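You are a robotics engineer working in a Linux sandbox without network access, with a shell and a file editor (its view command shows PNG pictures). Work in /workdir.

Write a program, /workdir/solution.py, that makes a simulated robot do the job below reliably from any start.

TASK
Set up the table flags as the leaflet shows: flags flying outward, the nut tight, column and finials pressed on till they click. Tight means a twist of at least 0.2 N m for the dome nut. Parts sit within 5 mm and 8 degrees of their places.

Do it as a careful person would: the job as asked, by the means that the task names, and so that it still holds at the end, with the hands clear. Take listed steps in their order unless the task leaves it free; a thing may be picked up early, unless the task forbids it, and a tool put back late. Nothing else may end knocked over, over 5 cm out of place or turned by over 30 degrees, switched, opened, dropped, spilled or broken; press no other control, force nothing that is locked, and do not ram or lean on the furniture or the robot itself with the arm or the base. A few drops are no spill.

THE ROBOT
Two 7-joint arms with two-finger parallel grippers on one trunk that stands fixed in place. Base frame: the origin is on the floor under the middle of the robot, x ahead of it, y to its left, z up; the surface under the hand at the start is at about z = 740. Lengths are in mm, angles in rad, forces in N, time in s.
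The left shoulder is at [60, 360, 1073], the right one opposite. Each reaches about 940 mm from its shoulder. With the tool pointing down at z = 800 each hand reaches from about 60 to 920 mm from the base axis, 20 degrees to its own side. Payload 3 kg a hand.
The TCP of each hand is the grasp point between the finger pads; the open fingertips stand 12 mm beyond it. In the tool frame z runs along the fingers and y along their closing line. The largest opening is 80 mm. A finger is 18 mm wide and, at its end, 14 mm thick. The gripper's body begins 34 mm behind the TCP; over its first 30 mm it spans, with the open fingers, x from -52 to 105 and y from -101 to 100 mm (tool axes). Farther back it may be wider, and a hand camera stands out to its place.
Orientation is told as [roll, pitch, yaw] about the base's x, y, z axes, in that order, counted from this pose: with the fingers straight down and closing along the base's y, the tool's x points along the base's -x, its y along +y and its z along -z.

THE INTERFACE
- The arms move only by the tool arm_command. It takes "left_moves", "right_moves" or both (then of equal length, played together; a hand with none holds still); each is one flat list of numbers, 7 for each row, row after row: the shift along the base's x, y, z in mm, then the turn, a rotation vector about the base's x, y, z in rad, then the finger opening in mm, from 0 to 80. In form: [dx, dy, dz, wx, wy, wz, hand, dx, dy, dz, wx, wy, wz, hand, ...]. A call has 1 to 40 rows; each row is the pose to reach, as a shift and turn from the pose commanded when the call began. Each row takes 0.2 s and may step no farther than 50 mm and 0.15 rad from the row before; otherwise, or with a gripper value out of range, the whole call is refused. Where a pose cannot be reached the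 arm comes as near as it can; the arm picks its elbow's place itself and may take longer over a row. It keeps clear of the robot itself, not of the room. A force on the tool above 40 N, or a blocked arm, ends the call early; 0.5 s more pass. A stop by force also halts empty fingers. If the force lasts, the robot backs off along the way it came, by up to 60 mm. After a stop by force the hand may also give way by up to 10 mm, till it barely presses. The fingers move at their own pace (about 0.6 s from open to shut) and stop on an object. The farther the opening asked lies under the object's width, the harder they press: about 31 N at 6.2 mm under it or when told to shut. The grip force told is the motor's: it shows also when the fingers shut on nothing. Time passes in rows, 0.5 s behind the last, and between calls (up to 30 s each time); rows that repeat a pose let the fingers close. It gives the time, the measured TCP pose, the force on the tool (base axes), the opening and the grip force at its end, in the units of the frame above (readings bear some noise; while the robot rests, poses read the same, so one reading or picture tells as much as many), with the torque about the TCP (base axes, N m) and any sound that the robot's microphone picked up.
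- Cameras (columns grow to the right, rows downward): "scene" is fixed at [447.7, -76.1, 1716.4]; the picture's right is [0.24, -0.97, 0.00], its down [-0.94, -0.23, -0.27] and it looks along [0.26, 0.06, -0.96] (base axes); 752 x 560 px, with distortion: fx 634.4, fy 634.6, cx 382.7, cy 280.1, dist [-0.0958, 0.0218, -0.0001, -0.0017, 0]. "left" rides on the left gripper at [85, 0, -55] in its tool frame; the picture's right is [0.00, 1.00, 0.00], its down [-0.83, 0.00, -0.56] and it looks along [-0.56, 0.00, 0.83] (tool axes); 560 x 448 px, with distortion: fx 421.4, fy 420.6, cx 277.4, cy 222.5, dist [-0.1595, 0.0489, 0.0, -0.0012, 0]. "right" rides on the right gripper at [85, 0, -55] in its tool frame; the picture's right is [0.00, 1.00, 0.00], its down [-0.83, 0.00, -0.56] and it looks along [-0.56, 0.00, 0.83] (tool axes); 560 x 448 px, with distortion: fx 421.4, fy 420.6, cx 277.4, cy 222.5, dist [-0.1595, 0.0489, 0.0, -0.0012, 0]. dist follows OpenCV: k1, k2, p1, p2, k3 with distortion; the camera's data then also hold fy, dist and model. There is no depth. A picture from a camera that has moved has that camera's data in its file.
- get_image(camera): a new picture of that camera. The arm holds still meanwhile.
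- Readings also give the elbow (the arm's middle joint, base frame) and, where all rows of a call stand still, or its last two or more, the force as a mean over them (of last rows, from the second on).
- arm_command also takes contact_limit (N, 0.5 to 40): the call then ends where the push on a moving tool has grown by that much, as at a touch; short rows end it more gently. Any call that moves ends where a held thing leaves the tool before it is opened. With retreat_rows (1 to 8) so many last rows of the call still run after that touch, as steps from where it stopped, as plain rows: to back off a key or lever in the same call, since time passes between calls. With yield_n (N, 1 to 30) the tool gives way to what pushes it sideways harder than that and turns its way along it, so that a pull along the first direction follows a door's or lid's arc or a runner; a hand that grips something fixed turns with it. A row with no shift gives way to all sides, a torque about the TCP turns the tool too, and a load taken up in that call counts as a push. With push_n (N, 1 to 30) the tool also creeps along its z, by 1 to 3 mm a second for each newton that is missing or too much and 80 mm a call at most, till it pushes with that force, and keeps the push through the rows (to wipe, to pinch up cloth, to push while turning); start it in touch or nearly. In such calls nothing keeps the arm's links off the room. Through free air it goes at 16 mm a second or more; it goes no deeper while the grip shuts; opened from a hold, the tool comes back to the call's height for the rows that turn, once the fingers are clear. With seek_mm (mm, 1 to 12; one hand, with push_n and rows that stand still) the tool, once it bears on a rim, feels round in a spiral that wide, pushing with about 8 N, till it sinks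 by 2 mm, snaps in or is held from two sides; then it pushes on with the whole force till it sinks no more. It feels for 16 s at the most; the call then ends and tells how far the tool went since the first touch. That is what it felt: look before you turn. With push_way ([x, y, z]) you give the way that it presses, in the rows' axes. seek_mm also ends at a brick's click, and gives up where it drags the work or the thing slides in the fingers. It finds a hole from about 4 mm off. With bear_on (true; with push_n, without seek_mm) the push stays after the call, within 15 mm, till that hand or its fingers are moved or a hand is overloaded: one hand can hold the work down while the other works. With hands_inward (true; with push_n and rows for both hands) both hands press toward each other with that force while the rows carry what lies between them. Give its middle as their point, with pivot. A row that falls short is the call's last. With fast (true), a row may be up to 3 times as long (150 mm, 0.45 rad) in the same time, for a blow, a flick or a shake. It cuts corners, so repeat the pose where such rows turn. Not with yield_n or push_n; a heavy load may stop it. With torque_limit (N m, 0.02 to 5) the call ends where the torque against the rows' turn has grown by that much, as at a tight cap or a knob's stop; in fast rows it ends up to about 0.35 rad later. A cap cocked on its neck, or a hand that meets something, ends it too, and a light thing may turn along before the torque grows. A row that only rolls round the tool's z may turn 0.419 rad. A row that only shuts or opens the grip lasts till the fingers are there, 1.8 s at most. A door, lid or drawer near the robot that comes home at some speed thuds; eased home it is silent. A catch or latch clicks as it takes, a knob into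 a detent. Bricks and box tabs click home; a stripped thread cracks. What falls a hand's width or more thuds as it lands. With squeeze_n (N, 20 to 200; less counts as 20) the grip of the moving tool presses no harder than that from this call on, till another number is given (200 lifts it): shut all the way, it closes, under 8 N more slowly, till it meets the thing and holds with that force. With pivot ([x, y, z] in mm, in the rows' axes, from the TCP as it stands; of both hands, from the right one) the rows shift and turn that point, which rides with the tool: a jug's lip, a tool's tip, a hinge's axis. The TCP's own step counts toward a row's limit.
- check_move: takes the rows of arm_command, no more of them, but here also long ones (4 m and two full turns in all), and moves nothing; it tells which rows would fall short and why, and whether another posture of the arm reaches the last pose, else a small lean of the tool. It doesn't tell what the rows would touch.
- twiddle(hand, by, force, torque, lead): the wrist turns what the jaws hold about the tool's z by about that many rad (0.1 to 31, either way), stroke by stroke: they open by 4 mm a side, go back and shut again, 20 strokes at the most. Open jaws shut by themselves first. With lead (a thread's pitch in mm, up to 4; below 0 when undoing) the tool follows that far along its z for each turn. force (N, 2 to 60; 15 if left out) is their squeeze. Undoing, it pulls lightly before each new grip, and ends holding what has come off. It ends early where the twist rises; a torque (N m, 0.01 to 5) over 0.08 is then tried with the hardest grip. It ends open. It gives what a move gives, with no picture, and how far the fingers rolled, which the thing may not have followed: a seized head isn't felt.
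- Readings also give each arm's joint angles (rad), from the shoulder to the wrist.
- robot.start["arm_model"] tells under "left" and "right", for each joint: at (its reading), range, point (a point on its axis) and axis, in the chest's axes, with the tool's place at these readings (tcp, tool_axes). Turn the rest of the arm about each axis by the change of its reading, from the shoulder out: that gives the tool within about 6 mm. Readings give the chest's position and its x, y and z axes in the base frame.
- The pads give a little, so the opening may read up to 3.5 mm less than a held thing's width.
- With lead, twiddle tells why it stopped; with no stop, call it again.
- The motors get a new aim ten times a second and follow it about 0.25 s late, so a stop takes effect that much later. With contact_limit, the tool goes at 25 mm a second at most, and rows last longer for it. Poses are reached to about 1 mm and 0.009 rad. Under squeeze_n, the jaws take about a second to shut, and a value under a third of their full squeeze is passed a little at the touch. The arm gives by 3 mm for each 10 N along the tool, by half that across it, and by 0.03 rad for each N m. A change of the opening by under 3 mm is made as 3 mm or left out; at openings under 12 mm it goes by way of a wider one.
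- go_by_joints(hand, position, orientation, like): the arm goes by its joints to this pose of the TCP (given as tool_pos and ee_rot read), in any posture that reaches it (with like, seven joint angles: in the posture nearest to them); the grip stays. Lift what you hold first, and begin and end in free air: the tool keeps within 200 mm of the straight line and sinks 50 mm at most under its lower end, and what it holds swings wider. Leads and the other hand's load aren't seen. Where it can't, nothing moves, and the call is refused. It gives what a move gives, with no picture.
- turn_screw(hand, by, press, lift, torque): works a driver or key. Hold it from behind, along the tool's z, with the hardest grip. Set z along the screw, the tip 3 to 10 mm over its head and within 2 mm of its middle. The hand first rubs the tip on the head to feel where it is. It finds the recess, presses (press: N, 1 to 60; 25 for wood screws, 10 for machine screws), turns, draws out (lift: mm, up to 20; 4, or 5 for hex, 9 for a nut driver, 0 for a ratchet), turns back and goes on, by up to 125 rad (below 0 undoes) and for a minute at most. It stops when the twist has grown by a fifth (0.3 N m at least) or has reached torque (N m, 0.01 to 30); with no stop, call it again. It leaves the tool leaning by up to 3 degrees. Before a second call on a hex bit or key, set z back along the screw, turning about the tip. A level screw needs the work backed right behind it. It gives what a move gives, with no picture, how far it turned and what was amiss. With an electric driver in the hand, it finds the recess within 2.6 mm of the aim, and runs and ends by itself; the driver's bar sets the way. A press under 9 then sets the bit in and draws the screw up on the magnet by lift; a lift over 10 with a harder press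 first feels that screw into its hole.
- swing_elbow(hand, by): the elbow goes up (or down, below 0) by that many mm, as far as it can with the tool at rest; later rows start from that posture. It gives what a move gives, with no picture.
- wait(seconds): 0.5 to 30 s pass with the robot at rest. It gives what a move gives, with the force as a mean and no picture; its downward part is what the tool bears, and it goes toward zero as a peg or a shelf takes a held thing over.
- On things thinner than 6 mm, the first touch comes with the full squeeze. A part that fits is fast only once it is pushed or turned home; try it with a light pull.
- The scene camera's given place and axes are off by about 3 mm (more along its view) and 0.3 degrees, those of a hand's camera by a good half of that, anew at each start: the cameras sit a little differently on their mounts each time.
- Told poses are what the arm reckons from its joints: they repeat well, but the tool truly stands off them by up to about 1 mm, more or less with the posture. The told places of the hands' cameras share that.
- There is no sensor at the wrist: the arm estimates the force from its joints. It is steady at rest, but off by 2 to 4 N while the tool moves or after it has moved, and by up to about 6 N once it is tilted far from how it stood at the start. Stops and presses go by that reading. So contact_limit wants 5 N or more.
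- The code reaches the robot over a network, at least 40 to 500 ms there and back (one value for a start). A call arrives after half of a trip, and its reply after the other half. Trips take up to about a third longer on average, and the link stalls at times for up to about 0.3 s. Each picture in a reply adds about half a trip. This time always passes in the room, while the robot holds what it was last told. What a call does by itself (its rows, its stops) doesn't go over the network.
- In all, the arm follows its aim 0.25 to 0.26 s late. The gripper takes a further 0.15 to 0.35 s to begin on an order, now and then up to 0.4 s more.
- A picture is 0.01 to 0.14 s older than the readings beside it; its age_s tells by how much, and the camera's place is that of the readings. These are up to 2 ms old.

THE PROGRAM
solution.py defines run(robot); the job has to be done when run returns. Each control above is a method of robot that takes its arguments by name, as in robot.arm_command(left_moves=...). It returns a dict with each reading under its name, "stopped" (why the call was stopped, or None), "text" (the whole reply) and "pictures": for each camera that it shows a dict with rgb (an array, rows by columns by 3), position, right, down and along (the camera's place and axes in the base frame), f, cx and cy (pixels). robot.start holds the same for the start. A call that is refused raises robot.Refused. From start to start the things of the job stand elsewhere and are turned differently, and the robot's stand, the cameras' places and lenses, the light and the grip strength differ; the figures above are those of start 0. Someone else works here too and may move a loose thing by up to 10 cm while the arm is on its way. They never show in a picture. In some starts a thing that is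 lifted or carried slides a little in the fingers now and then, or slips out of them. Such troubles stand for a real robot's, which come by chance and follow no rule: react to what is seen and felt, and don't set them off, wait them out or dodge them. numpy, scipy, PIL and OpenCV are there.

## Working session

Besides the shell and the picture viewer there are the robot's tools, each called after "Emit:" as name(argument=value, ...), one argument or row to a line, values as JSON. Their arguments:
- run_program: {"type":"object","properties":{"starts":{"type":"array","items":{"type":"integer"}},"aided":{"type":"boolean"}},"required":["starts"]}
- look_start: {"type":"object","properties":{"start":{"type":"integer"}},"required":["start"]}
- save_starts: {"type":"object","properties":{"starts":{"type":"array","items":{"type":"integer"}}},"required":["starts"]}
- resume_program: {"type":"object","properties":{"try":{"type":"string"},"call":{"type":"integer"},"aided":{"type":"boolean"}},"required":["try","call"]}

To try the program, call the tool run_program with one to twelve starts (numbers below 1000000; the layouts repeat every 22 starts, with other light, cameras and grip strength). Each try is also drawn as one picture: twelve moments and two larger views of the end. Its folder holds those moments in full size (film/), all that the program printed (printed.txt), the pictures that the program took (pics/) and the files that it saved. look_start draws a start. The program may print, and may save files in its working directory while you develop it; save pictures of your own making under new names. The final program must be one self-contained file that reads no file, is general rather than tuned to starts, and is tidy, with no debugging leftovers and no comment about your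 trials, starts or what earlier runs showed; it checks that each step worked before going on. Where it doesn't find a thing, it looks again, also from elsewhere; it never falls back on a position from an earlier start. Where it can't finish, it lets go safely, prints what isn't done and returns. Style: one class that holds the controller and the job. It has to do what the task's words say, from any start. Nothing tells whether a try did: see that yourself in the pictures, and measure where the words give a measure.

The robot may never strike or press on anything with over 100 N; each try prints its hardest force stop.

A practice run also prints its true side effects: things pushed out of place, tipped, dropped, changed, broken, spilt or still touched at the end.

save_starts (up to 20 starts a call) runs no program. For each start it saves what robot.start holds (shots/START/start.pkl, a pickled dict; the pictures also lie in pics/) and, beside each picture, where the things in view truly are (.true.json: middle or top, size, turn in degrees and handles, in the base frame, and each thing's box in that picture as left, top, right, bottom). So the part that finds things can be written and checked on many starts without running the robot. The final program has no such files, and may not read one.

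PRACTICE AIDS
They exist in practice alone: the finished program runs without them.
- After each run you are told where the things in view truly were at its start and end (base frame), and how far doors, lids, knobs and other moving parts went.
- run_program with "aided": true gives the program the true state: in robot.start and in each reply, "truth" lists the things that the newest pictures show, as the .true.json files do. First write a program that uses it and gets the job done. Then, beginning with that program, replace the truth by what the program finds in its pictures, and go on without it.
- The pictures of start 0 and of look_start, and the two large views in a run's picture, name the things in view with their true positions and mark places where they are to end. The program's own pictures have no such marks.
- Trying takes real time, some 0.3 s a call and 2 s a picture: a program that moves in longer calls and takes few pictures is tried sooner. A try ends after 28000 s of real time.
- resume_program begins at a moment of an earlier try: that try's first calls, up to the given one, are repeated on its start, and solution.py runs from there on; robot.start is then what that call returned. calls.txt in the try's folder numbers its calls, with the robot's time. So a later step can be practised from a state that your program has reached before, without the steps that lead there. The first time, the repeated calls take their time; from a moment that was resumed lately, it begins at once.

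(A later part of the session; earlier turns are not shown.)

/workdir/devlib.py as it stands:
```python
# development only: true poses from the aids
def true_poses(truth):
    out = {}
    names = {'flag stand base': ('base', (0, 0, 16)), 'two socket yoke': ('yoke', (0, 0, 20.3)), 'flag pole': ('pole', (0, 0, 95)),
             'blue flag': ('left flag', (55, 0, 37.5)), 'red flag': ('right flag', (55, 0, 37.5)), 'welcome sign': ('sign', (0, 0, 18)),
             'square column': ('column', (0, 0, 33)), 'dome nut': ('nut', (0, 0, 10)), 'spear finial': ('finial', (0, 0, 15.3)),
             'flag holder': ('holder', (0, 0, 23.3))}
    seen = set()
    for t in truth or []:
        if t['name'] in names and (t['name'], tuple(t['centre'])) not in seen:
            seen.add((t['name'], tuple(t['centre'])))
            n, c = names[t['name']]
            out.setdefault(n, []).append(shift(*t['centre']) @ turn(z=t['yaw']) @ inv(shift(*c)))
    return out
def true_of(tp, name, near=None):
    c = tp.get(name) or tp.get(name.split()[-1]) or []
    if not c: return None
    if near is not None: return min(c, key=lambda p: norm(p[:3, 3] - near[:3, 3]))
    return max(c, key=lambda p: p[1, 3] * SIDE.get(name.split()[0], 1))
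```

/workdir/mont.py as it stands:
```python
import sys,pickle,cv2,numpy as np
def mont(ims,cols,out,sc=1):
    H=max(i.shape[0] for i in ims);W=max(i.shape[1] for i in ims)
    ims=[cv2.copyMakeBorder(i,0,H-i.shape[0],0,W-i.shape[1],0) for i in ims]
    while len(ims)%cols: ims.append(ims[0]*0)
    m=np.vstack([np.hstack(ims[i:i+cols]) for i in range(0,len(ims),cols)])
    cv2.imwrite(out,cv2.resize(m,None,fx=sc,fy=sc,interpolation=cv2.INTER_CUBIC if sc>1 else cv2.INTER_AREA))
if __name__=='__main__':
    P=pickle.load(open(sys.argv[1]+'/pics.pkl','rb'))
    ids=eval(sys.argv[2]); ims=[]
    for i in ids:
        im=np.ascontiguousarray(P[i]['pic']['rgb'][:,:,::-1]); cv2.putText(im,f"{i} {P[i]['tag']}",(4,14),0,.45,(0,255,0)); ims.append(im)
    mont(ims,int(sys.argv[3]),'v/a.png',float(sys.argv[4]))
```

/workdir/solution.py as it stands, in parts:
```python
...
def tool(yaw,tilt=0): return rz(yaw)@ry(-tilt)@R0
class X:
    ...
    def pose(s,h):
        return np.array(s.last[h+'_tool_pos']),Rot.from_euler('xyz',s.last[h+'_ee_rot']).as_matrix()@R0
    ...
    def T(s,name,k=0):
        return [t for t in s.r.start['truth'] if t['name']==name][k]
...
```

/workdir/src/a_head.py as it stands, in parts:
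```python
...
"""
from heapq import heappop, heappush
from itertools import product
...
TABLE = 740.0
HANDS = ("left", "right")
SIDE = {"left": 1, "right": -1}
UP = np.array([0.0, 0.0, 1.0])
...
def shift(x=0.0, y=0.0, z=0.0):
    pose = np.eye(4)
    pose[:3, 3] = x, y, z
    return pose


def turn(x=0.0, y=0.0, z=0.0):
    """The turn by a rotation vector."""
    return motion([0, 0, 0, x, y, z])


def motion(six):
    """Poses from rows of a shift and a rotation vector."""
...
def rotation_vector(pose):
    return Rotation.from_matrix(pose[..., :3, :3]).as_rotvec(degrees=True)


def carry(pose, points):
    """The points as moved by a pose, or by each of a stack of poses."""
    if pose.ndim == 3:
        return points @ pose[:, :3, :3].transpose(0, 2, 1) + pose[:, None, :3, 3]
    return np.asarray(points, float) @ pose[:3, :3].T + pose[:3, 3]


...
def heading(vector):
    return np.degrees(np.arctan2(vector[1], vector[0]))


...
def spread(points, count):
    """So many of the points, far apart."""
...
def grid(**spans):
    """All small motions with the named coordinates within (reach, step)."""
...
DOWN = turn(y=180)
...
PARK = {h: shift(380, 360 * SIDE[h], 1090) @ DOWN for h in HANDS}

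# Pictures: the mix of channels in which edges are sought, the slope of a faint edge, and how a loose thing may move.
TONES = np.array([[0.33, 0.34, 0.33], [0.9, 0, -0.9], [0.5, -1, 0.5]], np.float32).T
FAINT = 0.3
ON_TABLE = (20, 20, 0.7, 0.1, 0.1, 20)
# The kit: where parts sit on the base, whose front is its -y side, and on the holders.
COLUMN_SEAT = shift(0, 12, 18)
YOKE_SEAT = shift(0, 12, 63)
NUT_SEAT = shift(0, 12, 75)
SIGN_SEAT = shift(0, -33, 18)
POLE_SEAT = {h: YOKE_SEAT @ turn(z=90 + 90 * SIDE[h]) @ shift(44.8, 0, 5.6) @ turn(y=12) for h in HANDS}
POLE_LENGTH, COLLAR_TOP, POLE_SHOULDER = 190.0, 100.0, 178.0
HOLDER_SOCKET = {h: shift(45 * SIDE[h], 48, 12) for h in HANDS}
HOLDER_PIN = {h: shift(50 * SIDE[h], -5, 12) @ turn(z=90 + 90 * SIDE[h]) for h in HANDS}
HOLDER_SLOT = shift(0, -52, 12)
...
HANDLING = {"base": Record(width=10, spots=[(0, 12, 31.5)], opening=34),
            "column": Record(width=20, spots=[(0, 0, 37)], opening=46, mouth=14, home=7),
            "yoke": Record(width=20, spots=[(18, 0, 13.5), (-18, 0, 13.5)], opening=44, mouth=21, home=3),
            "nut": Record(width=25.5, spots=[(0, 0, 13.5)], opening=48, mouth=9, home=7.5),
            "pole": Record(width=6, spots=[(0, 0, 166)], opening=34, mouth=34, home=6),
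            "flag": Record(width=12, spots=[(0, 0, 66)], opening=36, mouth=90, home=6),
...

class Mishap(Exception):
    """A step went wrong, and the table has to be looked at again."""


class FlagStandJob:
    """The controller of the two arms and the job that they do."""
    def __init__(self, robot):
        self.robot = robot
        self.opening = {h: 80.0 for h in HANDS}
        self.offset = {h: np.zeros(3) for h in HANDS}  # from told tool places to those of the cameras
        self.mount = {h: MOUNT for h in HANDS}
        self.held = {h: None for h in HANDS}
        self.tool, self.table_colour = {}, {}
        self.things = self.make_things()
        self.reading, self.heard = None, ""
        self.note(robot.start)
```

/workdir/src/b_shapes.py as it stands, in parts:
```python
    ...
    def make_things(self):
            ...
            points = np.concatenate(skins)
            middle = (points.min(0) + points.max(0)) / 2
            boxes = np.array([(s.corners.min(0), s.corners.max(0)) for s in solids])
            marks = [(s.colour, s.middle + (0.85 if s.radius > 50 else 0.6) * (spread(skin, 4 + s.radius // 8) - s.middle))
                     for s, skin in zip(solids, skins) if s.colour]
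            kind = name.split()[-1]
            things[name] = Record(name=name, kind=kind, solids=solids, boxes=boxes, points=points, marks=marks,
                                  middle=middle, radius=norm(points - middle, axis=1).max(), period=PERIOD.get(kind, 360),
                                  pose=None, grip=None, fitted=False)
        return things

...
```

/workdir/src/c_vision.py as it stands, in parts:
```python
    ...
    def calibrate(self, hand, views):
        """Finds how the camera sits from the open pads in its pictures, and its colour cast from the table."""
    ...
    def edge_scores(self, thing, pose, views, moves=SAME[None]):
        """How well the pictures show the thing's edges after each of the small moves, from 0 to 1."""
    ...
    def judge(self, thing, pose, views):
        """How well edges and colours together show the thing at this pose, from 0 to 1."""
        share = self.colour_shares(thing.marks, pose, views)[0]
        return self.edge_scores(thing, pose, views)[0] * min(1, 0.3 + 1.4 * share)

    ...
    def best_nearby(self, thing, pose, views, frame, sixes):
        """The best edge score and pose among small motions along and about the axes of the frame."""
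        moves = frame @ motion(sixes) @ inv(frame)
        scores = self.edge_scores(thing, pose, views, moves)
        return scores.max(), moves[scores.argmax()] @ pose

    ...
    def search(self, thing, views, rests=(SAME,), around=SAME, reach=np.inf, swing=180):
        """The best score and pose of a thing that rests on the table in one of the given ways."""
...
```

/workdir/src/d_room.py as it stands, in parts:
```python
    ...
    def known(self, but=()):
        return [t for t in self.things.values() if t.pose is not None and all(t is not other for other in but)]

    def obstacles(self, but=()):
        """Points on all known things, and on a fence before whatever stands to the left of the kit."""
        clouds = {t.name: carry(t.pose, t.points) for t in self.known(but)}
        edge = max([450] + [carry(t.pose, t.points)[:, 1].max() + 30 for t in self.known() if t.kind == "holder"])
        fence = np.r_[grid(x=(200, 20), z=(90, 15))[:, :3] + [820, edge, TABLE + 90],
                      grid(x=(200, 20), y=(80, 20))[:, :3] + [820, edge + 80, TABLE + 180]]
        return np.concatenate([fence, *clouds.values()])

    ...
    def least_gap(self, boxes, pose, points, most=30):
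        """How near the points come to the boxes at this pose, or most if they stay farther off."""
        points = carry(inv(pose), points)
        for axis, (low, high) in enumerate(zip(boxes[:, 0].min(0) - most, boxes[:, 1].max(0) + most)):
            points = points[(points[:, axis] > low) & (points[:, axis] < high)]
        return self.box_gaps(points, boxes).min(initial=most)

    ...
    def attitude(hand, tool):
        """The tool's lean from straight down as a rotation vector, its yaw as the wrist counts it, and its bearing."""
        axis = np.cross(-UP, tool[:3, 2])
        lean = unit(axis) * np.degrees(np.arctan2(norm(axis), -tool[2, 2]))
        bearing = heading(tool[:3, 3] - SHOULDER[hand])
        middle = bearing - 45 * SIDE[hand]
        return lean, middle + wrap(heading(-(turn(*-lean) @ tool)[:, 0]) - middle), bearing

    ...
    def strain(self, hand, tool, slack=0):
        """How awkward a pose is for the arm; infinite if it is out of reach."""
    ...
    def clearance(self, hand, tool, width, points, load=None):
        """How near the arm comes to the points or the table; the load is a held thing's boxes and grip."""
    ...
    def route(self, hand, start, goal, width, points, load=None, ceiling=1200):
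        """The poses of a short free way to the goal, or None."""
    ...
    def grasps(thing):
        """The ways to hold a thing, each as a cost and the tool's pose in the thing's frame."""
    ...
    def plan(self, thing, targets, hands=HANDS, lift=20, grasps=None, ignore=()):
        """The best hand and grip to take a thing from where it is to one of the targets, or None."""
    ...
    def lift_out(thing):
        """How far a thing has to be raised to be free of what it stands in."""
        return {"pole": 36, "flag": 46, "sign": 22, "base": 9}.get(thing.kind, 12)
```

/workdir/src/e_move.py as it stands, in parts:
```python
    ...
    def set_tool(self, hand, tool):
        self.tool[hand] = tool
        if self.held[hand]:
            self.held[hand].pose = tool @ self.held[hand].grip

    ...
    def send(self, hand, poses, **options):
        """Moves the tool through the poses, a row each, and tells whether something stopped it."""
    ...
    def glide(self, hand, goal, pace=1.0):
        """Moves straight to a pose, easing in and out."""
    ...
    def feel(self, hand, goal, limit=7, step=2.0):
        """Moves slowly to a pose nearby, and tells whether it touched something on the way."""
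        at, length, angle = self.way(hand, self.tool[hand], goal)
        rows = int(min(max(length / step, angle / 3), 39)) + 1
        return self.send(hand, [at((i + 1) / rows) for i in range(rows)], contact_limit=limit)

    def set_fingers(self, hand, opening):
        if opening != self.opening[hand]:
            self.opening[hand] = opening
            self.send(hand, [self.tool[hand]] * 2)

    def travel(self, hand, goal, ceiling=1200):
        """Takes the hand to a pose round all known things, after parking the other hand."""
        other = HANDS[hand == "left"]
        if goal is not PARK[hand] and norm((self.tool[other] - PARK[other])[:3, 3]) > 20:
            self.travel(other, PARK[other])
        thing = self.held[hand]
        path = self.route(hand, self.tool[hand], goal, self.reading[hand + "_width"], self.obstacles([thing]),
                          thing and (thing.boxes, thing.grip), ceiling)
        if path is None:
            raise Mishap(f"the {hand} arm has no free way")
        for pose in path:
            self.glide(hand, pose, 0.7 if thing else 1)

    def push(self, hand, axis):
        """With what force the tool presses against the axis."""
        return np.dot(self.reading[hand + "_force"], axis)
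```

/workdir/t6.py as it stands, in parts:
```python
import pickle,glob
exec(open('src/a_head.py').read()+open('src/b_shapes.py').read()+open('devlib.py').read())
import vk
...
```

```bash
cd /workdir && cat > src/f_job.py <<'EOF'

    # ------------------------------------------------------------------ looking

    def sweep(self):
        """Views of the whole table from both hands."""
        views = []
        for hand in HANDS:
            taken = []
            for x, y, lean, yaw in SURVEY:
                self.travel(hand, shift(x, y * SIDE[hand], 1090) @ turn(y=lean) @ turn(z=yaw) @ DOWN)
                taken.append(self.photograph(hand))
            if hand not in self.table_colour:
                self.calibrate(hand, taken)
            views += taken
        return views

    def run(self):
        self.sweep()
EOF
python3 - <<'EOF'
s=open('/workdir/src/a_head.py').read()
s=s.replace('''
# Pictures:''','''SURVEY = ((510, 300, 10, 0), (510, 70, 10, 0), (790, 70, -27, 180), (790, 270, -27, 180))  # x, y, lean, yaw

# Pictures:''')
open('/workdir/src/a_head.py','w').write(s)
EOF
cat > devrun.py <<'EOF'

import pickle, time, traceback
np.set_printoptions(precision=1, suppress=True, linewidth=200)
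class Spy:
    def __init__(s, robot):
        s.r = robot; s.start = robot.start; s.Refused = robot.Refused; s.n = 0; s.truth = robot.start.get('truth')
    def __getattr__(s, name):
        def call(**k):
            s.n += 1; r = getattr(s.r, name)(**k); s.last = r
            if 'truth' in r and name == 'get_image': s.truth = r['truth']
            ex = [x[:170] for x in r['text'].split('\n') if name != 'get_image' and not x.startswith(('left_', 'right_', 'chest', 'time', 'left joints', 'right joints', 'stops so far'))]
            if ex: log('   !', s.n, ex)
            return r
        return call
LOG = open('log.txt', 'w')
def log(*a): print(*a, file=LOG, flush=True)
def brief(a):
    if isinstance(a, Record): return getattr(a, 'name', None) or (f"plan({a.hand},{a.cost:.1f},tilt {np.degrees(np.arccos(np.clip(-a.grasp[2,2],-1,1))):.0f})" if hasattr(a, 'grasp') else 'rec')
    if isinstance(a, np.ndarray) and a.shape == (4, 4): return f"{a[:3,3]}/{heading(a[:,0]):.0f}"
    if isinstance(a, (list, tuple)): return '[' + ','.join(brief(x) for x in a[:2]) + ']'
    if isinstance(a, float): return f'{a:.2f}'
    return str(a)[:40]
class Dev(FlagStandJob):
    pics = []; tag = ''
    def photograph(self, hand):
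        v = super().photograph(hand)
        self.pics.append(dict(tag=self.tag, cam=hand, pic=self.robot.last['pictures'][hand], truth=self.robot.last.get('truth'), call=self.robot.n,
                              state={k: x for k, x in self.reading.items() if k not in ('pictures', 'truth', 'arm_model')},
                              poses={n: t.pose for n, t in self.things.items()}, held=self.held[hand] and self.held[hand].name))
        v.n = len(self.pics) - 1
        return v
    def errors(self, things):
        tp = true_poses(self.robot.truth); out = []
        for t in things:
            if t.pose is None or t.kind == 'leaflet': continue
            c = np.array(CENTRES[t.kind]); T = true_of(tp, t.name, t.pose)
            if T is not None and norm(carry(t.pose, c) - carry(T, c)) < 150:
                p = max(t.period, 1e-3); out.append(f"{t.name} err {carry(t.pose, c) - carry(T, c)} {(heading(t.pose[:,0]) - heading(T[:,0]) + p / 2) % p - p / 2:.1f}")
        return out
def traced(name, after):
    f = getattr(FlagStandJob, name)
    def g(self, *a, **k):
        head = f"[{self.robot.n} p{len(self.pics)} t{self.reading['time']:.0f}] {name}({', '.join(map(brief, a))})"
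        if not after: log(head); self.tag = name + ' ' + ' '.join(brief(x) for x in a if isinstance(x, Record))
        t = time.process_time(); r = f(self, *a, **k); t = time.process_time() - t
        if after:
            h = a[0] if a and isinstance(a[0], str) and a[0] in HANDS else None
            log('   ', head, '->', brief(r), f'{t:.1f}s' if t > 1 else '', *self.errors([x for x in a if isinstance(x, Record) and hasattr(x, 'kind')] if name.startswith('re') else []),
                *([self.reading[h + '_force'], self.reading[h + '_moment'][2], self.reading[h + '_width'], self.reading[h + '_gripper_force'], self.tool[h][:3, 3]] if h else []))
        return r
    setattr(Dev, name, g)
for n in 'sweep survey pick put_down set_aside install insert place_base screw_on let_go inspect'.split():
    if hasattr(FlagStandJob, n): traced(n, False)
for n in 'refresh refit_grip refit_seat locate plan feel lower press stroke line_up choose_site set_fingers'.split():
    if hasattr(FlagStandJob, n): traced(n, True)
def run(robot):
    job = Dev(Spy(robot))
    try: job.run()
    except BaseException: log(traceback.format_exc()); raise
    finally:
        log('cpu', time.process_time()); pickle.dump(job.pics, open('pics.pkl', 'wb'))
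EOF
cat >> devlib.py <<'EOF'
CENTRES = dict(base=(0,0,16), yoke=(0,0,20.3), pole=(0,0,95), flag=(55,0,37.5), sign=(0,0,18), column=(0,0,33), nut=(0,0,10), finial=(0,0,15.3), holder=(0,0,23.3))
EOF
cat > build.sh <<'EOF'
#!/bin/bash
cd /workdir
if [ "$1" = final ]; then (cat src/*.py; printf '\n\ndef run(robot):\n    FlagStandJob(robot).run()\n') > solution.py
else cat src/*.py devlib.py devrun.py > solution.py; fi
python3 -m py_compile solution.py && wc -l solution.py
EOF
chmod +x build.sh; ./build.sh
```

```text
871 solution.py
```

Emit:
run_program(
  starts=[5],
  aided=true,
)

```text
start 5: the program ran to its end; ended at 50 s after 21 calls; force stops 0; side effects: none; picture: runs/015_start5/film.png
truly, at the start (base frame, mm): flag stand base middle [776.0, -31.0, 756.0], turned -180.0 degrees; two socket yoke middle [590.0, 121.0, 760.0], turned 112.0 degrees; flag pole middle [798.0, 145.0, 847.0], turned -87.0 degrees; blue flag middle [741.0, 194.0, 789.0], turned 93.0 degrees; flag pole middle [797.0, -208.0, 847.0], turned -77.0 degrees; red flag middle [755.0, -267.0, 789.0], turned -77.0 degrees; welcome sign middle [694.0, 187.0, 770.0], turned -87.0 degrees; square column middle [893.0, 91.0, 773.0], turned 139.0 degrees; dome nut middle [603.0, -136.0, 750.0], turned 81.0 degrees; spear finial middle [899.0, 149.0, 755.0], turned 69.0 degrees; spear finial middle [541.0, -108.0, 755.0], turned 7.0 degrees; flag holder middle [759.0, -261.0, 763.0], turned -77.0 degrees; flag holder middle [746.0, 190.0, 763.0], turned -87.0 degrees; grooved post middle [775.0, 481.0, 834.0], turned -90.0 degrees; thumb nut middle [655.0, 480.0, 748.0], turned -180.0 degrees; grooved post middle [775.0, 546.0, 834.0], turned -90.0 degrees
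truly, at the end (base frame, mm): flag stand base middle [776.0, -31.0, 756.0], turned -180.0 degrees; two socket yoke middle [590.0, 121.0, 760.0], turned 112.0 degrees; flag pole middle [798.0, 145.0, 847.0], turned -87.0 degrees; blue flag middle [741.0, 194.0, 789.0], turned 93.0 degrees; flag pole middle [797.0, -208.0, 847.0], turned -77.0 degrees; red flag middle [755.0, -267.0, 789.0], turned -77.0 degrees; welcome sign middle [694.0, 187.0, 770.0], turned -87.0 degrees; square column middle [893.0, 91.0, 773.0], turned 139.0 degrees; dome nut middle [603.0, -136.0, 750.0], turned 81.0 degrees; spear finial middle [899.0, 149.0, 755.0], turned 69.0 degrees; spear finial middle [541.0, -108.0, 755.0], turned 7.0 degrees; flag holder middle [759.0, -261.0, 763.0], turned -77.0 degrees; leaflet middle [1045.0, -53.0, 873.0], turned -83.0 degrees
```

```bash
cd /workdir && d=$(ls -d runs/* | tail -1); cat $d/log.txt; python3 mont.py $d "range(8)" 4 0.7
```

```text
[0 p0 t0] sweep()
cpu 2.037072584
```

View /workdir/v/a.png

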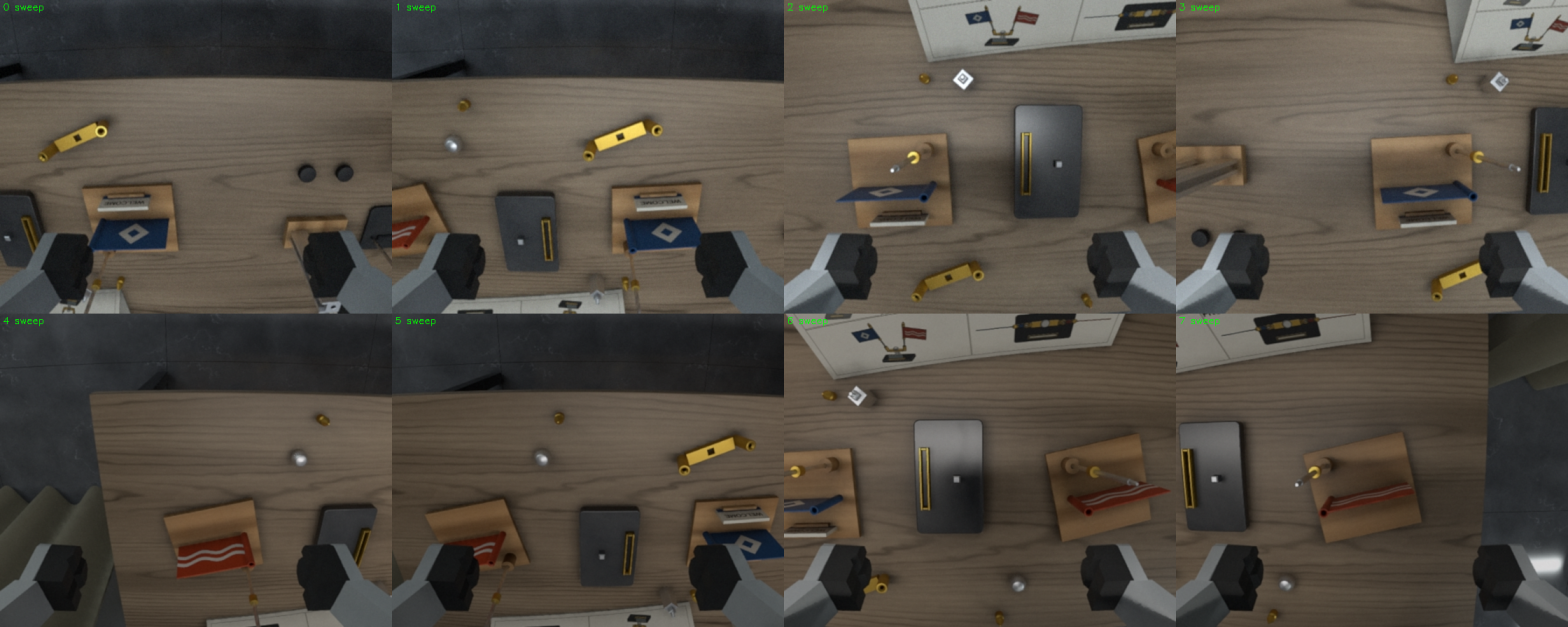

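```bash
cd /workdir && cat > src/f_look.py <<'EOF'

    # ------------------------------------------------------------------ keeping track

    def riders(self, thing):
        """The thing and all that stands on it."""
        return [thing] + [rider for t in self.known() if t.on is thing for rider in self.riders(t)]

    def move_to(self, thing, pose):
        """Notes a new pose of a thing, and so of all that stands on it."""
        if thing.pose is not None:
            for rider in self.riders(thing)[1:]:
                rider.pose = pose @ inv(thing.pose) @ rider.pose
        thing.pose = pose

    def seat(self, thing):
        """The part that a thing is put on, and its pose there."""
        hand, base = thing.name.split()[0], self.things["base"]
        if thing.kind == "pole":
            yoke = self.things["yoke"]
            flip = 180 * (yoke.pose[:3, 0] @ base.pose[:3, 0] * SIDE[hand] > 0)
            return yoke, yoke.pose @ turn(z=flip) @ POLE_SEAT
        if thing.kind in ("flag", "finial"):
            pole = self.things[hand + " pole"]
            outward = heading(-SIDE[hand] * base.pose[:3, 0] @ pole.pose[:3, :3])
            return pole, pole.pose @ turn(z=outward) @ shift(z=COLLAR_TOP if thing.kind == "flag" else POLE_SHOULDER)
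        return base, base.pose @ BASE_SEATS[thing.kind]

    def storage(self, thing):
        """The holder that a pole, a flag or the sign comes in, and its pose there."""
        hand = "left" if thing.kind == "sign" else thing.name.split()[0]
        holder = self.things[hand + " holder"]
        return holder, holder.pose @ {"pole": HOLDER_SOCKET[hand], "flag": HOLDER_PIN[hand], "sign": HOLDER_SLOT}[thing.kind]

    def refresh(self, thing, views, pose=None):
        """Corrects the pose of a thing that should be about there, and tells whether the views show it."""
        pose = thing.pose if pose is None else pose
        if thing.kind == "pole" and pose[2, 2] > 0.9:
            frame, near, freedom = pose @ shift(z=15), grid(rx=(4, 0.2), ry=(4, 0.2)), (0.7, 0.7, 0.5, 3, 3, 0.01)
        elif thing.kind == "flag" and pose[2, 2] > 0.9:
            frame, near, freedom = pose, grid(x=(4, 1), y=(4, 1), rz=(20, 1)), (5, 5, 0.7, 1, 1, 10)
        else:
            frame, freedom = shift(*carry(pose, thing.middle)), ON_TABLE
            swing = 0 if thing.period == 1 and pose[2, 2] > 0.9 else min(8, 200 / thing.radius)
            near = grid(x=(5, 0.7), y=(5, 0.7), rz=(swing, swing / 4 or 1))
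        start = self.best_nearby(thing, pose, views, frame, near)[1] @ inv(pose)
        parts = [(thing, start @ pose)] + [(t, start @ pose @ inv(thing.pose) @ t.pose) for t in self.known()
                                           if t.on is thing and t.kind in ("column", "yoke")]
        pose = self.fit(parts, views, start @ frame, freedom) @ start @ pose
        thing.score = self.judge(thing, pose, views)
        if thing.score > thing.enough:
            self.move_to(thing, pose)
        return thing.score > thing.enough

    def refit_grip(self, hand, thing, views):
        """Measures how the held thing sits in the fingers, and tells whether it has slid."""
        tool = self.tool[hand]
        views = [Record(**{**vars(view), "pose": tool @ self.mount[hand]}) for view in views]
        firm = tool @ thing.taken
        firm = self.fit([(thing, firm)], views, tool, (0.3, 0.2, 0.3, 0.5, 0.5, 0.3)) @ firm
        slid = self.best_nearby(thing, firm, views, tool, grid(x=(8, 0.8), z=(10, 1), ry=(12, 3)))[1]
        slid = self.fit([(thing, slid)], views, tool, (4, 0.2, 4, 0.5, 5, 0.3)) @ slid
        thing.score, other = (self.edge_scores(thing, pose, views)[0] for pose in (firm, slid))
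        has_slid = other > thing.score + 0.08
        thing.grip = inv(tool) @ (slid if has_slid else firm)
        if has_slid:
            thing.taken = thing.grip
        self.set_tool(hand, tool)
        return has_slid

    def sweep(self):
        """Views of the whole table from both hands."""
        views = []
        for hand in HANDS:
            taken = []
            for x, y, lean, yaw in SURVEY:
                self.travel(hand, shift(x, y * SIDE[hand], 1090) @ turn(y=lean) @ turn(z=yaw) @ DOWN)
                if not self.held[hand]:
                    self.set_fingers(hand, 80)
                taken.append(self.photograph(hand))
            if hand not in self.table_colour:
                self.calibrate(hand, taken)
            views += taken
        return views

    def locate(self, thing, views):
        """Finds a thing anywhere in the views, and tells whether it did."""
        if thing.pose is not None and self.refresh(thing, views):
            return True
        hand = thing.name.split()[0]
        if thing.kind in ("pole", "sign"):
            thing.on, pose = self.storage(thing)
            return self.refresh(thing, views, pose)
        limits = {}
        if thing.kind == "leaflet":
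            limits = dict(around=turn(z=-90), swing=35)
        elif thing.kind == "flag":
            limits = dict(rests=[shift(z=12)])
        elif thing.kind == "holder" and thing.pose is None:
            self.things[hand + " flag"].on = thing
            limits = dict(around=self.things[hand + " flag"].pose @ inv(HOLDER_PIN[hand]), reach=35, swing=35)
        elif thing.kind == "holder":
            limits = dict(around=thing.pose, reach=130, swing=60)
        thing.score, pose = self.search(thing, views, **limits)
        if thing.score > thing.enough:
            self.move_to(thing, pose)
        return thing.score > thing.enough

    def survey(self):
        """Looks over the table and finds everything that is not yet part of the stand."""
        views = self.sweep()
        for kind in ("leaflet", "base", "flag", "holder", "pole", "sign", "yoke", "finial", "nut", "column"):
            for thing in self.things.values():
                if thing.kind == kind and not thing.fitted and thing.grip is None and not self.locate(thing, views):
                    raise Mishap(f"the {thing.name} is not to be seen")
EOF
rm src/f_job.py; cat > src/g_job.py <<'EOF'

    # ------------------------------------------------------------- taking and putting

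    def pick(self, thing, plan):
        """Takes a thing as planned, after close looks at it, and lifts it free."""
        hand, handling = plan.hand, HANDLING[thing.kind]
        thing.pose = plan.source
        self.travel(hand, thing.pose @ plan.grasp @ shift(z=-45), opening=handling.opening)
        views = []
        for back in (22, 0):
            views.append(self.photograph(hand))
            if not self.refresh(thing, views):
                raise Mishap(f"the {thing.name} is not where it was")
            goal = thing.pose @ plan.grasp @ shift(z=-back)
            if self.feel(hand, goal, 10, 4) and norm((self.tool[hand] - goal)[:3, 3]) > 2.5:
                self.glide(hand, goal @ shift(z=back - 45))
                raise Mishap(f"the hand touched something on its way to the {thing.name}")
        self.set_fingers(hand, 0)
        if abs(self.reading[hand + "_width"] - handling.width) > 3.5:
            self.let_go(hand, handling.opening, -45 * self.tool[hand][:3, 2])
            raise Mishap(f"the fingers missed the {thing.name}")
        miss = inv(self.tool[hand]) @ thing.pose @ plan.grasp
        thing.grip = thing.taken = motion([miss[0, 3], 0, miss[2, 3], 0, rotation_vector(miss)[1], 0]) @ inv(plan.grasp)
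        self.held[hand], thing.on, thing.fitted = thing, None, False
        if self.feel(hand, shift(*self.lift_out(thing) * thing.pose[:3, 2]) @ self.tool[hand], 20, 3):
            raise Mishap(f"the {thing.name} sticks")

    def let_go(self, hand, opening, away):
        """Opens the fingers and draws the hand away."""
        if self.held[hand]:
            self.held[hand].grip = self.held[hand] = None
        self.set_fingers(hand, opening)
        self.glide(hand, shift(*away) @ self.tool[hand], 0.6)

    def ease_off(self, hand, axis, idle):
        """Backs off along the axis till the tool barely presses."""
        excess = self.push(hand, axis) - idle - 2
        if excess > 2:
            self.send(hand, [shift(*0.3 * excess * axis) @ self.tool[hand]])

    def put_down(self, hand, thing, pose, ceiling=1200):
        """Stands the held thing on the table."""
        self.travel(hand, shift(z=self.lift_out(thing)) @ pose @ inv(thing.grip), ceiling)
        self.feel(hand, shift(z=-1.5 - 2 * (thing.kind == "base")) @ pose @ inv(thing.grip), 10, 1.5)
        self.ease_off(hand, UP, 0)
        self.let_go(hand, HANDLING[thing.kind].opening, -45 * self.tool[hand][:3, 2])
        thing.pose = pose
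        if not self.refresh(thing, [self.photograph(hand)]):
            raise Mishap(f"the {thing.name} does not stand where it was put")

    def set_aside(self, thing, keep_off=()):
        """Moves a small part to a free place near the robot, away from the given points too."""
        spots = grid(x=(75, 15), y=(315, 15))[:, :3] + [630, 30, TABLE]
        points = np.concatenate([self.obstacles([thing]), *keep_off])[::3]
        room = (cdist(spots[:, :2], points[:, :2]) - np.where(points[:, 2] > TABLE + 70, 40, 0)).min(1)
        room -= norm(thing.points[:, :2], axis=1).max()
        for wanted in (50, 30, 15):
            if (room > wanted).any():
                poses = [shift(*spot) @ turn(z=yaw) for spot in spread(spots[room > wanted], 12)
                         for yaw in range(0, thing.period, 30)]
                plan = self.plan(thing, poses)
                if plan:
                    self.pick(thing, plan)
                    return self.put_down(plan.hand, thing, plan.target)
        raise Mishap(f"no hand can get at the {thing.name}")

    # ------------------------------------------------------------------- the base

    @contextmanager
    def imagining(self):
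        """Lets poses be changed for a thought and then puts them back."""
        poses = [(thing, thing.pose) for thing in self.things.values()]
        try:
            yield
        finally:
            for thing, pose in poses:
                thing.pose = pose

    def small_parts(self):
        return [t for t in self.known() if t.kind in ("column", "yoke", "nut", "finial") and not t.fitted]

    def plan_fitting(self, thing):
        """The best hand and grip to take a thing to its seat, or None."""
        seat = self.seat(thing)[1]
        ignore = [self.things[name] for name in ("nut", "yoke", "column")] if thing.kind == "sign" else []
        return self.plan(thing, [seat], lift=HANDLING[thing.kind].mouth + 15, ignore=ignore)

    def rehearse(self, site):
        """What it would cost to put up poles, flags and sign with the base at this site."""
        cost = 0
        with self.imagining():
            for thing in self.small_parts():
                thing.pose = None
            self.things["base"].pose = site
            for thing in (self.things[name] for name in STEPS):
                if thing.pose is not None:
                    plan = self.plan_fitting(thing)
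                    if plan is None:
                        return np.inf
                    cost += plan.cost
                thing.pose = self.seat(thing)[1]
        return cost

    def choose_site(self):
        """A pose for the base, facing the robot, at which both arms can do all the steps."""
        base, small = self.things["base"], self.small_parts()
        fixed = self.obstacles([base, *small])
        middle = np.mean([self.things[hand + " holder"].pose[1, 3] for hand in HANDS])
        sites = []
        for x, y, *_, yaw in grid(x=(60, 20), y=(80, 20), rz=(30, 15)):
            site = shift(670 + x, middle + y, TABLE) @ turn(z=yaw - 90)
            nut = carry(site @ BASE_SEATS["nut"], HANDLING["nut"].spots[0])
            reach = min(self.strain(hand, shift(*nut) @ DOWN) for hand in HANDS)
            if self.least_gap(base.boxes, site, fixed) > 10 and reach < np.inf \
                    and norm(fixed[fixed[:, 2] > nut[2] + 25, :2] - nut[:2], axis=1).min() > 122:
                in_way = sum(self.least_gap(base.boxes, site, carry(t.pose, t.points)) < 14 for t in small)
                sites.append((reach + 6 * in_way + abs(x - 20) / 20 + abs(y) / 20 + abs(yaw) / 10, site))
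        sites.sort(key=first)
        best = np.inf, None
        for tried, (cost, site) in enumerate(sites):
            if tried >= 10 and best[1] is not None:
                break
            best = min(best, (cost + self.rehearse(site), site), key=first)
        if best[1] is None:
            raise Mishap("there is no room for the stand")
        return best[1]

    def base_way(self, site, but=()):
        """A plan to carry the base low over the table to a site and the room it sweeps, or None."""
        base = self.things["base"]
        with self.imagining():
            for thing in but:
                thing.pose = None
            plans = [self.plan(base, [site], [hand], grasps=[grasp]) for hand in HANDS for grasp in self.grasps(base)]
            for plan in sorted(filter(None, plans), key=lambda plan: plan.cost)[:4]:
                start, goal = (shift(z=self.lift_out(base)) @ pose @ plan.grasp for pose in (base.pose, site))
                path = self.route(plan.hand, start, goal, 10, self.obstacles([base]), (base.boxes, inv(plan.grasp)), LOW)
                if path:
                    ways = [self.way(plan.hand, a, b)[0] for a, b in zip([start] + path, path)]
                    plan.swept = np.concatenate([carry(at(share) @ inv(plan.grasp), base.points[::3])
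                                                 for at in ways for share in np.linspace(0, 1, 12)])
                    return plan
        return None

    def place_base(self):
        """Takes the base one stage nearer to its site, or a small part out of its way; True once it is there."""
        base, small = self.things["base"], self.small_parts()
        if self.site is None:
            self.site = self.choose_site()
        if norm((base.pose - self.site)[:2, 3]) < 6 and norm(rotation_vector(inv(self.site) @ base.pose)) < 5:
            return True
        turned = turn(z=heading(base.pose[:, 0]))
        stops = [self.site] + [shift(x, self.site[1, 3], TABLE) @ turned for x in (710, 670, 630) if x < base.pose[0, 3] - 20]
        for stop in stops:
            plan = self.base_way(stop)
            if plan:
                self.pick(base, plan)
                self.put_down(plan.hand, base, stop, LOW)
                return False
            plan = self.base_way(stop, small)
            if plan:
                nearest = min(small, key=lambda t: cdist(carry(t.pose, t.points[::9])[:, :2], plan.swept[:, :2]).min())
                self.set_aside(nearest, [plan.swept, carry(self.site, base.points)])
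                return False
        raise Mishap("the base cannot be moved")

    def clear_finials(self):
        """Sets aside a finial that no hand could take once the flags are up; True if there is none such."""
        with self.imagining():
            for thing in (self.things[name] for name in STEPS[:7]):
                thing.pose = self.seat(thing)[1]
            awkward = [t for t in self.small_parts() if t.kind == "finial" and self.plan_fitting(t) is None]
            stand = self.obstacles(self.small_parts())
        if awkward:
            self.set_aside(awkward[0], [stand])
        return not awkward

    # ------------------------------------------------------------------ fitting parts

    def line_up(self, hand, thing, spin):
        """Looks at the held thing and its seat from two sides, and returns the seat."""
        height = shift(z=HANDLING[thing.kind].mouth + 14)
        views = []
        for aside in (-16, 16):
            tool = self.seat(thing)[1] @ spin @ height @ inv(thing.grip)
            points, load = self.obstacles([thing]), (thing.boxes, thing.grip)
            free = [pose for pose in (tool @ shift(y=aside), tool @ shift(y=aside / 2))
                    if self.clearance(hand, pose, self.reading[hand + "_width"], points, load) > 5
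                    and self.strain(hand, pose, slack=5) < np.inf]
            self.travel(hand, (free + [tool])[0])
            views.append(self.photograph(hand))
        self.refit_grip(hand, thing, views)
        support = self.seat(thing)[0]
        if not self.refresh(support, views):
            raise Mishap(f"the {support.name} is not where it was")
        return self.seat(thing)[1] @ spin

    def lower(self, hand, thing, seat):
        """Feels the held thing down onto its seat, and returns how far above it the thing stopped."""
        mouth = HANDLING[thing.kind].mouth
        for height in (mouth + 8, mouth + 5, mouth + 3):
            self.glide(hand, seat @ shift(z=height) @ inv(thing.grip))
        self.idle = self.push(hand, seat[:3, 2])
        end = 3 if thing.kind == "sign" else -1.5
        for height, step in ((mouth - 5, 1), (5, 4 if mouth > 30 else 1), (end, 1)):
            if height < (inv(seat) @ thing.pose)[2, 3] and self.feel(hand, seat @ shift(z=height) @ inv(thing.grip), 7, step):
                break
        return (inv(seat) @ thing.pose)[2, 3]

    def press(self, hand, thing, seat, most):
        """Presses the held thing along its seat's axis with growing force, and tells whether it clicked."""
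        axis = seat[:3, 2]
        for _ in range(30):
            force = self.push(hand, axis) - self.idle
            if "snap" in self.heard or force > most or (inv(seat) @ thing.pose)[2, 3] < -4:
                break
            self.send(hand, [shift(*-(1.5 if force < most - 6 else 0.7) * axis) @ self.tool[hand]])
        return "snap" in self.heard

    def insert(self, hand, thing, spin):
        """Puts the held thing into its seat, feeling round where it lands on the rim, and returns the seat."""
        handling = HANDLING[thing.kind]
        for attempt, (x, y) in enumerate(TRIALS):
            if attempt % 5 == 0:
                seat = self.line_up(hand, thing, spin)
            aim = seat @ shift(x, y)
            self.heard = ""
            if self.lower(hand, thing, aim) > handling.home:
                self.press(hand, thing, aim, 8)
            if (inv(aim) @ thing.pose)[2, 3] <= handling.home:
                return aim
            self.glide(hand, aim @ shift(z=handling.mouth + 10) @ inv(thing.grip))
        raise Mishap(f"the {thing.name} does not go in")

    def stroke(self, hand, thing, seat, angle):
        """Turns the nut clockwise by the angle or till it resists, lets go, and returns the twist that it bore."""
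        start = self.tool[hand]
        rows = int(angle / 16) + 1
        self.send(hand, [shift(z=-share * angle / 360) @ start @ turn(z=share * angle)
                         for share in np.arange(1, rows + 1) / rows], torque_limit=0.6)
        held = self.reading[hand + "_moment"][2]
        self.held[hand] = None
        self.set_fingers(hand, 36)
        return held - self.reading[hand + "_moment"][2]

    def screw_on(self, hand, thing, seat):
        """Turns the nut down its thread, stroke by stroke, till it is tight."""
        grip, bearing = thing.grip, self.attitude(hand, self.tool[hand])[2]
        first_yaw, last_yaw = (bearing - 45 * SIDE[hand] + swing for swing in (140, -140))
        for _ in range(16):
            angle = max(10, self.attitude(hand, self.tool[hand])[1] - last_yaw)
            twist = self.stroke(hand, thing, seat, angle)
            if twist > 0.24 and (inv(seat) @ thing.pose)[2, 3] < 3:
                return
            place = carry(thing.pose, HANDLING["nut"].spots[0])
            self.glide(hand, shift(*place) @ turn(z=first_yaw) @ DOWN)
            self.set_fingers(hand, 0)
            self.held[hand], thing.grip = thing, grip
        raise Mishap("the nut does not get tight")

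    def install(self, thing):
        """Fits a part to the stand, or moves it to where that can be done; True once it is fitted."""
        if thing.fitted:
            return True
        plan = self.plan_fitting(thing)
        if plan is None:
            self.set_aside(thing)
            return False
        hand, spin = plan.hand, inv(self.seat(thing)[1]) @ plan.target
        self.pick(thing, plan)
        seat = self.insert(hand, thing, spin)
        if thing.kind in ("column", "finial") and not self.press(hand, thing, seat, 30):
            raise Mishap(f"the {thing.name} does not click")
        self.ease_off(hand, seat[:3, 2], self.idle)
        if thing.kind == "nut":
            self.screw_on(hand, thing, seat)
        self.let_go(hand, 13 if thing.kind == "sign" else HANDLING[thing.kind].opening, 42 * seat[:3, 2])
        thing.on, thing.pose = self.seat(thing)
        thing.fitted = True
        self.refresh(thing, [self.photograph(hand)])
        return True

    def run(self):
        self.survey()
        left, right = (self.things[hand + " finial"] for hand in HANDS)
        left.pose, right.pose = sorted((left.pose, right.pose), key=lambda pose: -pose[1, 3])
        steps = [self.place_base] + [partial(self.install, self.things[name]) for name in STEPS]
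        steps.insert(4, self.clear_finials)
        for step in steps:
            for _ in range(8):
                try:
                    if step():
                        break
                except Mishap as mishap:
                    print(mishap)
                    if any(self.held.values()):
                        raise
                    self.survey()
            else:
                return
        for hand in HANDS:
            self.travel(hand, PARK[hand])
EOF
python3 - <<'EOF'
s=open('src/a_head.py').read()
s=s.replace("from heapq","from contextlib import contextmanager\nfrom functools import partial\nfrom heapq")
a=s.index("COLUMN_SEAT ="); b=s.index("POLE_LENGTH,")
s=s[:a]+'''STEPS = ("column", "yoke", "nut", "left pole", "right pole", "left flag", "right flag", "left finial", "right finial",
         "sign")
BASE_SEATS = {"column": shift(0, 12, 18), "yoke": shift(0, 12, 63), "nut": shift(0, 12, 75), "sign": shift(0, -33, 18)}
POLE_SEAT = shift(44.8, 0, 5.6) @ turn(y=12)  # on the yoke
'''+s[b:]
s=s.replace("POLE_LENGTH, COLLAR_TOP, POLE_SHOULDER = 190.0, 100.0, 178.0","COLLAR_TOP, POLE_SHOULDER = 100.0, 178.0")
s=s.replace('''

class Mishap''','''TRIALS = ((0, 0), (1.3, 0), (-1.3, 0), (0, 1.3), (0, -1.3), (0, 0), (2.6, 0), (-2.6, 0), (1.4, 1.4), (-1.4, -1.4))
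LOW = TABLE + 64  # the tool stays under this height with the base


class Mishap''')
s=s.replace('''        self.reading, self.heard = None, ""
''','''        self.site = None  # where the base is to stand
        self.reading, self.heard, self.idle = None, "", 0.0
''')
open('src/a_head.py','w').write(s)
s=open('src/b_shapes.py').read()
s=s.replace("COLUMN_SEAT",'BASE_SEATS["column"]').replace("SIGN_SEAT",'BASE_SEATS["sign"]')
s=s.replace("pose=None, grip=None, fitted=False)",'enough=0.13 if kind in ("column", "nut") else 0.25,\n                                  pose=None, score=0, on=None, grip=None, taken=None, fitted=False)')
open('src/b_shapes.py','w').write(s)
s=open('src/e_move.py').read()
s=s.replace("def travel(self, hand, goal, ceiling=1200):","def travel(self, hand, goal, ceiling=1200, opening=None):")
s=s.replace('''        path = self.route(hand, self.tool[hand], goal, self.reading[hand + "_width"], self.obstacles([thing]),''','''        if opening is not None:
            self.set_fingers(hand, opening)
        path = self.route(hand, self.tool[hand], goal, self.reading[hand + "_width"], self.obstacles([thing]),''')
open('src/e_move.py','w').write(s)
s=open('devrun.py').read()
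s=s.replace("f\"{t.name} err","f\"{t.name} s={t.score:.2f} err").replace("if name.startswith('re')","if name.startswith(('re','loc'))")
open('devrun.py','w').write(s)
EOF
./build.sh
```

```text
1276 solution.py
```

Emit:
run_program(
  starts=[6],
  aided=true,
)

```text
start 6: the program crashed; ended at 429 s after 280 calls; force stops 0; side effects: flag nut is still touched; picture: runs/016_start6/film.png
truly, at the start (base frame, mm): flag stand base middle [756.0, 25.0, 756.0], turned -98.0 degrees; two socket yoke middle [613.0, 41.0, 760.0], turned -44.0 degrees; flag pole middle [779.0, 203.0, 847.0], turned -108.0 degrees; blue flag middle [744.0, 269.0, 789.0], turned 72.0 degrees; flag pole middle [699.0, -145.0, 847.0], turned -104.0 degrees; red flag middle [635.0, -178.0, 789.0], turned -104.0 degrees; welcome sign middle [698.0, 279.0, 770.0], turned -108.0 degrees; square column middle [545.0, 246.0, 773.0], turned 83.0 degrees; dome nut middle [594.0, 186.0, 750.0], turned -64.0 degrees; spear finial middle [596.0, 119.0, 755.0], turned 41.0 degrees; spear finial middle [585.0, 239.0, 755.0], turned -171.0 degrees; flag holder middle [641.0, -175.0, 763.0], turned -104.0 degrees; grooved post middle [775.0, 581.0, 834.0], turned -90.0 degrees; thumb nut middle [655.0, 580.0, 748.0], turned 180.0 degrees; flag holder middle [747.0, 263.0, 763.0], turned -108.0 degrees; grooved post middle [775.0, 646.0, 834.0], turned -90.0 degrees
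truly, at the end (base frame, mm): flag stand base middle [726.0, 23.0, 756.0], turned -90.0 degrees; two socket yoke middle [738.0, 23.0, 824.0], turned -90.0 degrees; flag pole middle [779.0, 203.0, 847.0], turned -108.0 degrees; blue flag middle [744.0, 269.0, 789.0], turned 72.0 degrees; flag pole middle [699.0, -145.0, 847.0], turned -104.0 degrees; red flag middle [635.0, -178.0, 789.0], turned -104.0 degrees; welcome sign middle [698.0, 279.0, 770.0], turned -108.0 degrees; square column middle [738.0, 23.0, 791.0], turned 90.0 degrees; dome nut middle [735.0, 21.0, 837.0], turned -107.0 degrees; spear finial middle [596.0, 119.0, 755.0], turned 41.0 degrees; spear finial middle [585.0, 239.0, 755.0], turned -171.0 degrees; flag holder middle [641.0, -175.0, 763.0], turned -104.0 degrees; leaflet middle [998.0, 48.0, 873.0], turned -93.0 degrees; flag holder middle [747.0, 263.0, 763.0], turned -108.0 degrees
the nut is not where it was
the nut does not go in
Traceback (most recent call last):
  File "solution.py", line 1273, in run
    try: job.run()
         ~~~~~~~^^
  File "solution.py", line 1185, in run
    if step():
       ~~~~^^
  File "solution.py", line 1260, in g
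    t = time.process_time(); r = f(self, *a, **k); t = time.process_time() - t
                                 ~^^^^^^^^^^^^^^^
  File "solution.py", line 1164, in install
    seat = self.insert(hand, thing, spin)
  File "solution.py", line 1260, in g
    t = time.process_time(); r = f(self, *a, **k); t = time.process_time() - t
                                 ~^^^^^^^^^^^^^^^
  File "solution.py", line 1126, in insert
    raise Mishap(f"the {thing.name} does not go in")
<run_path>.Mishap: the nut does not go in
```

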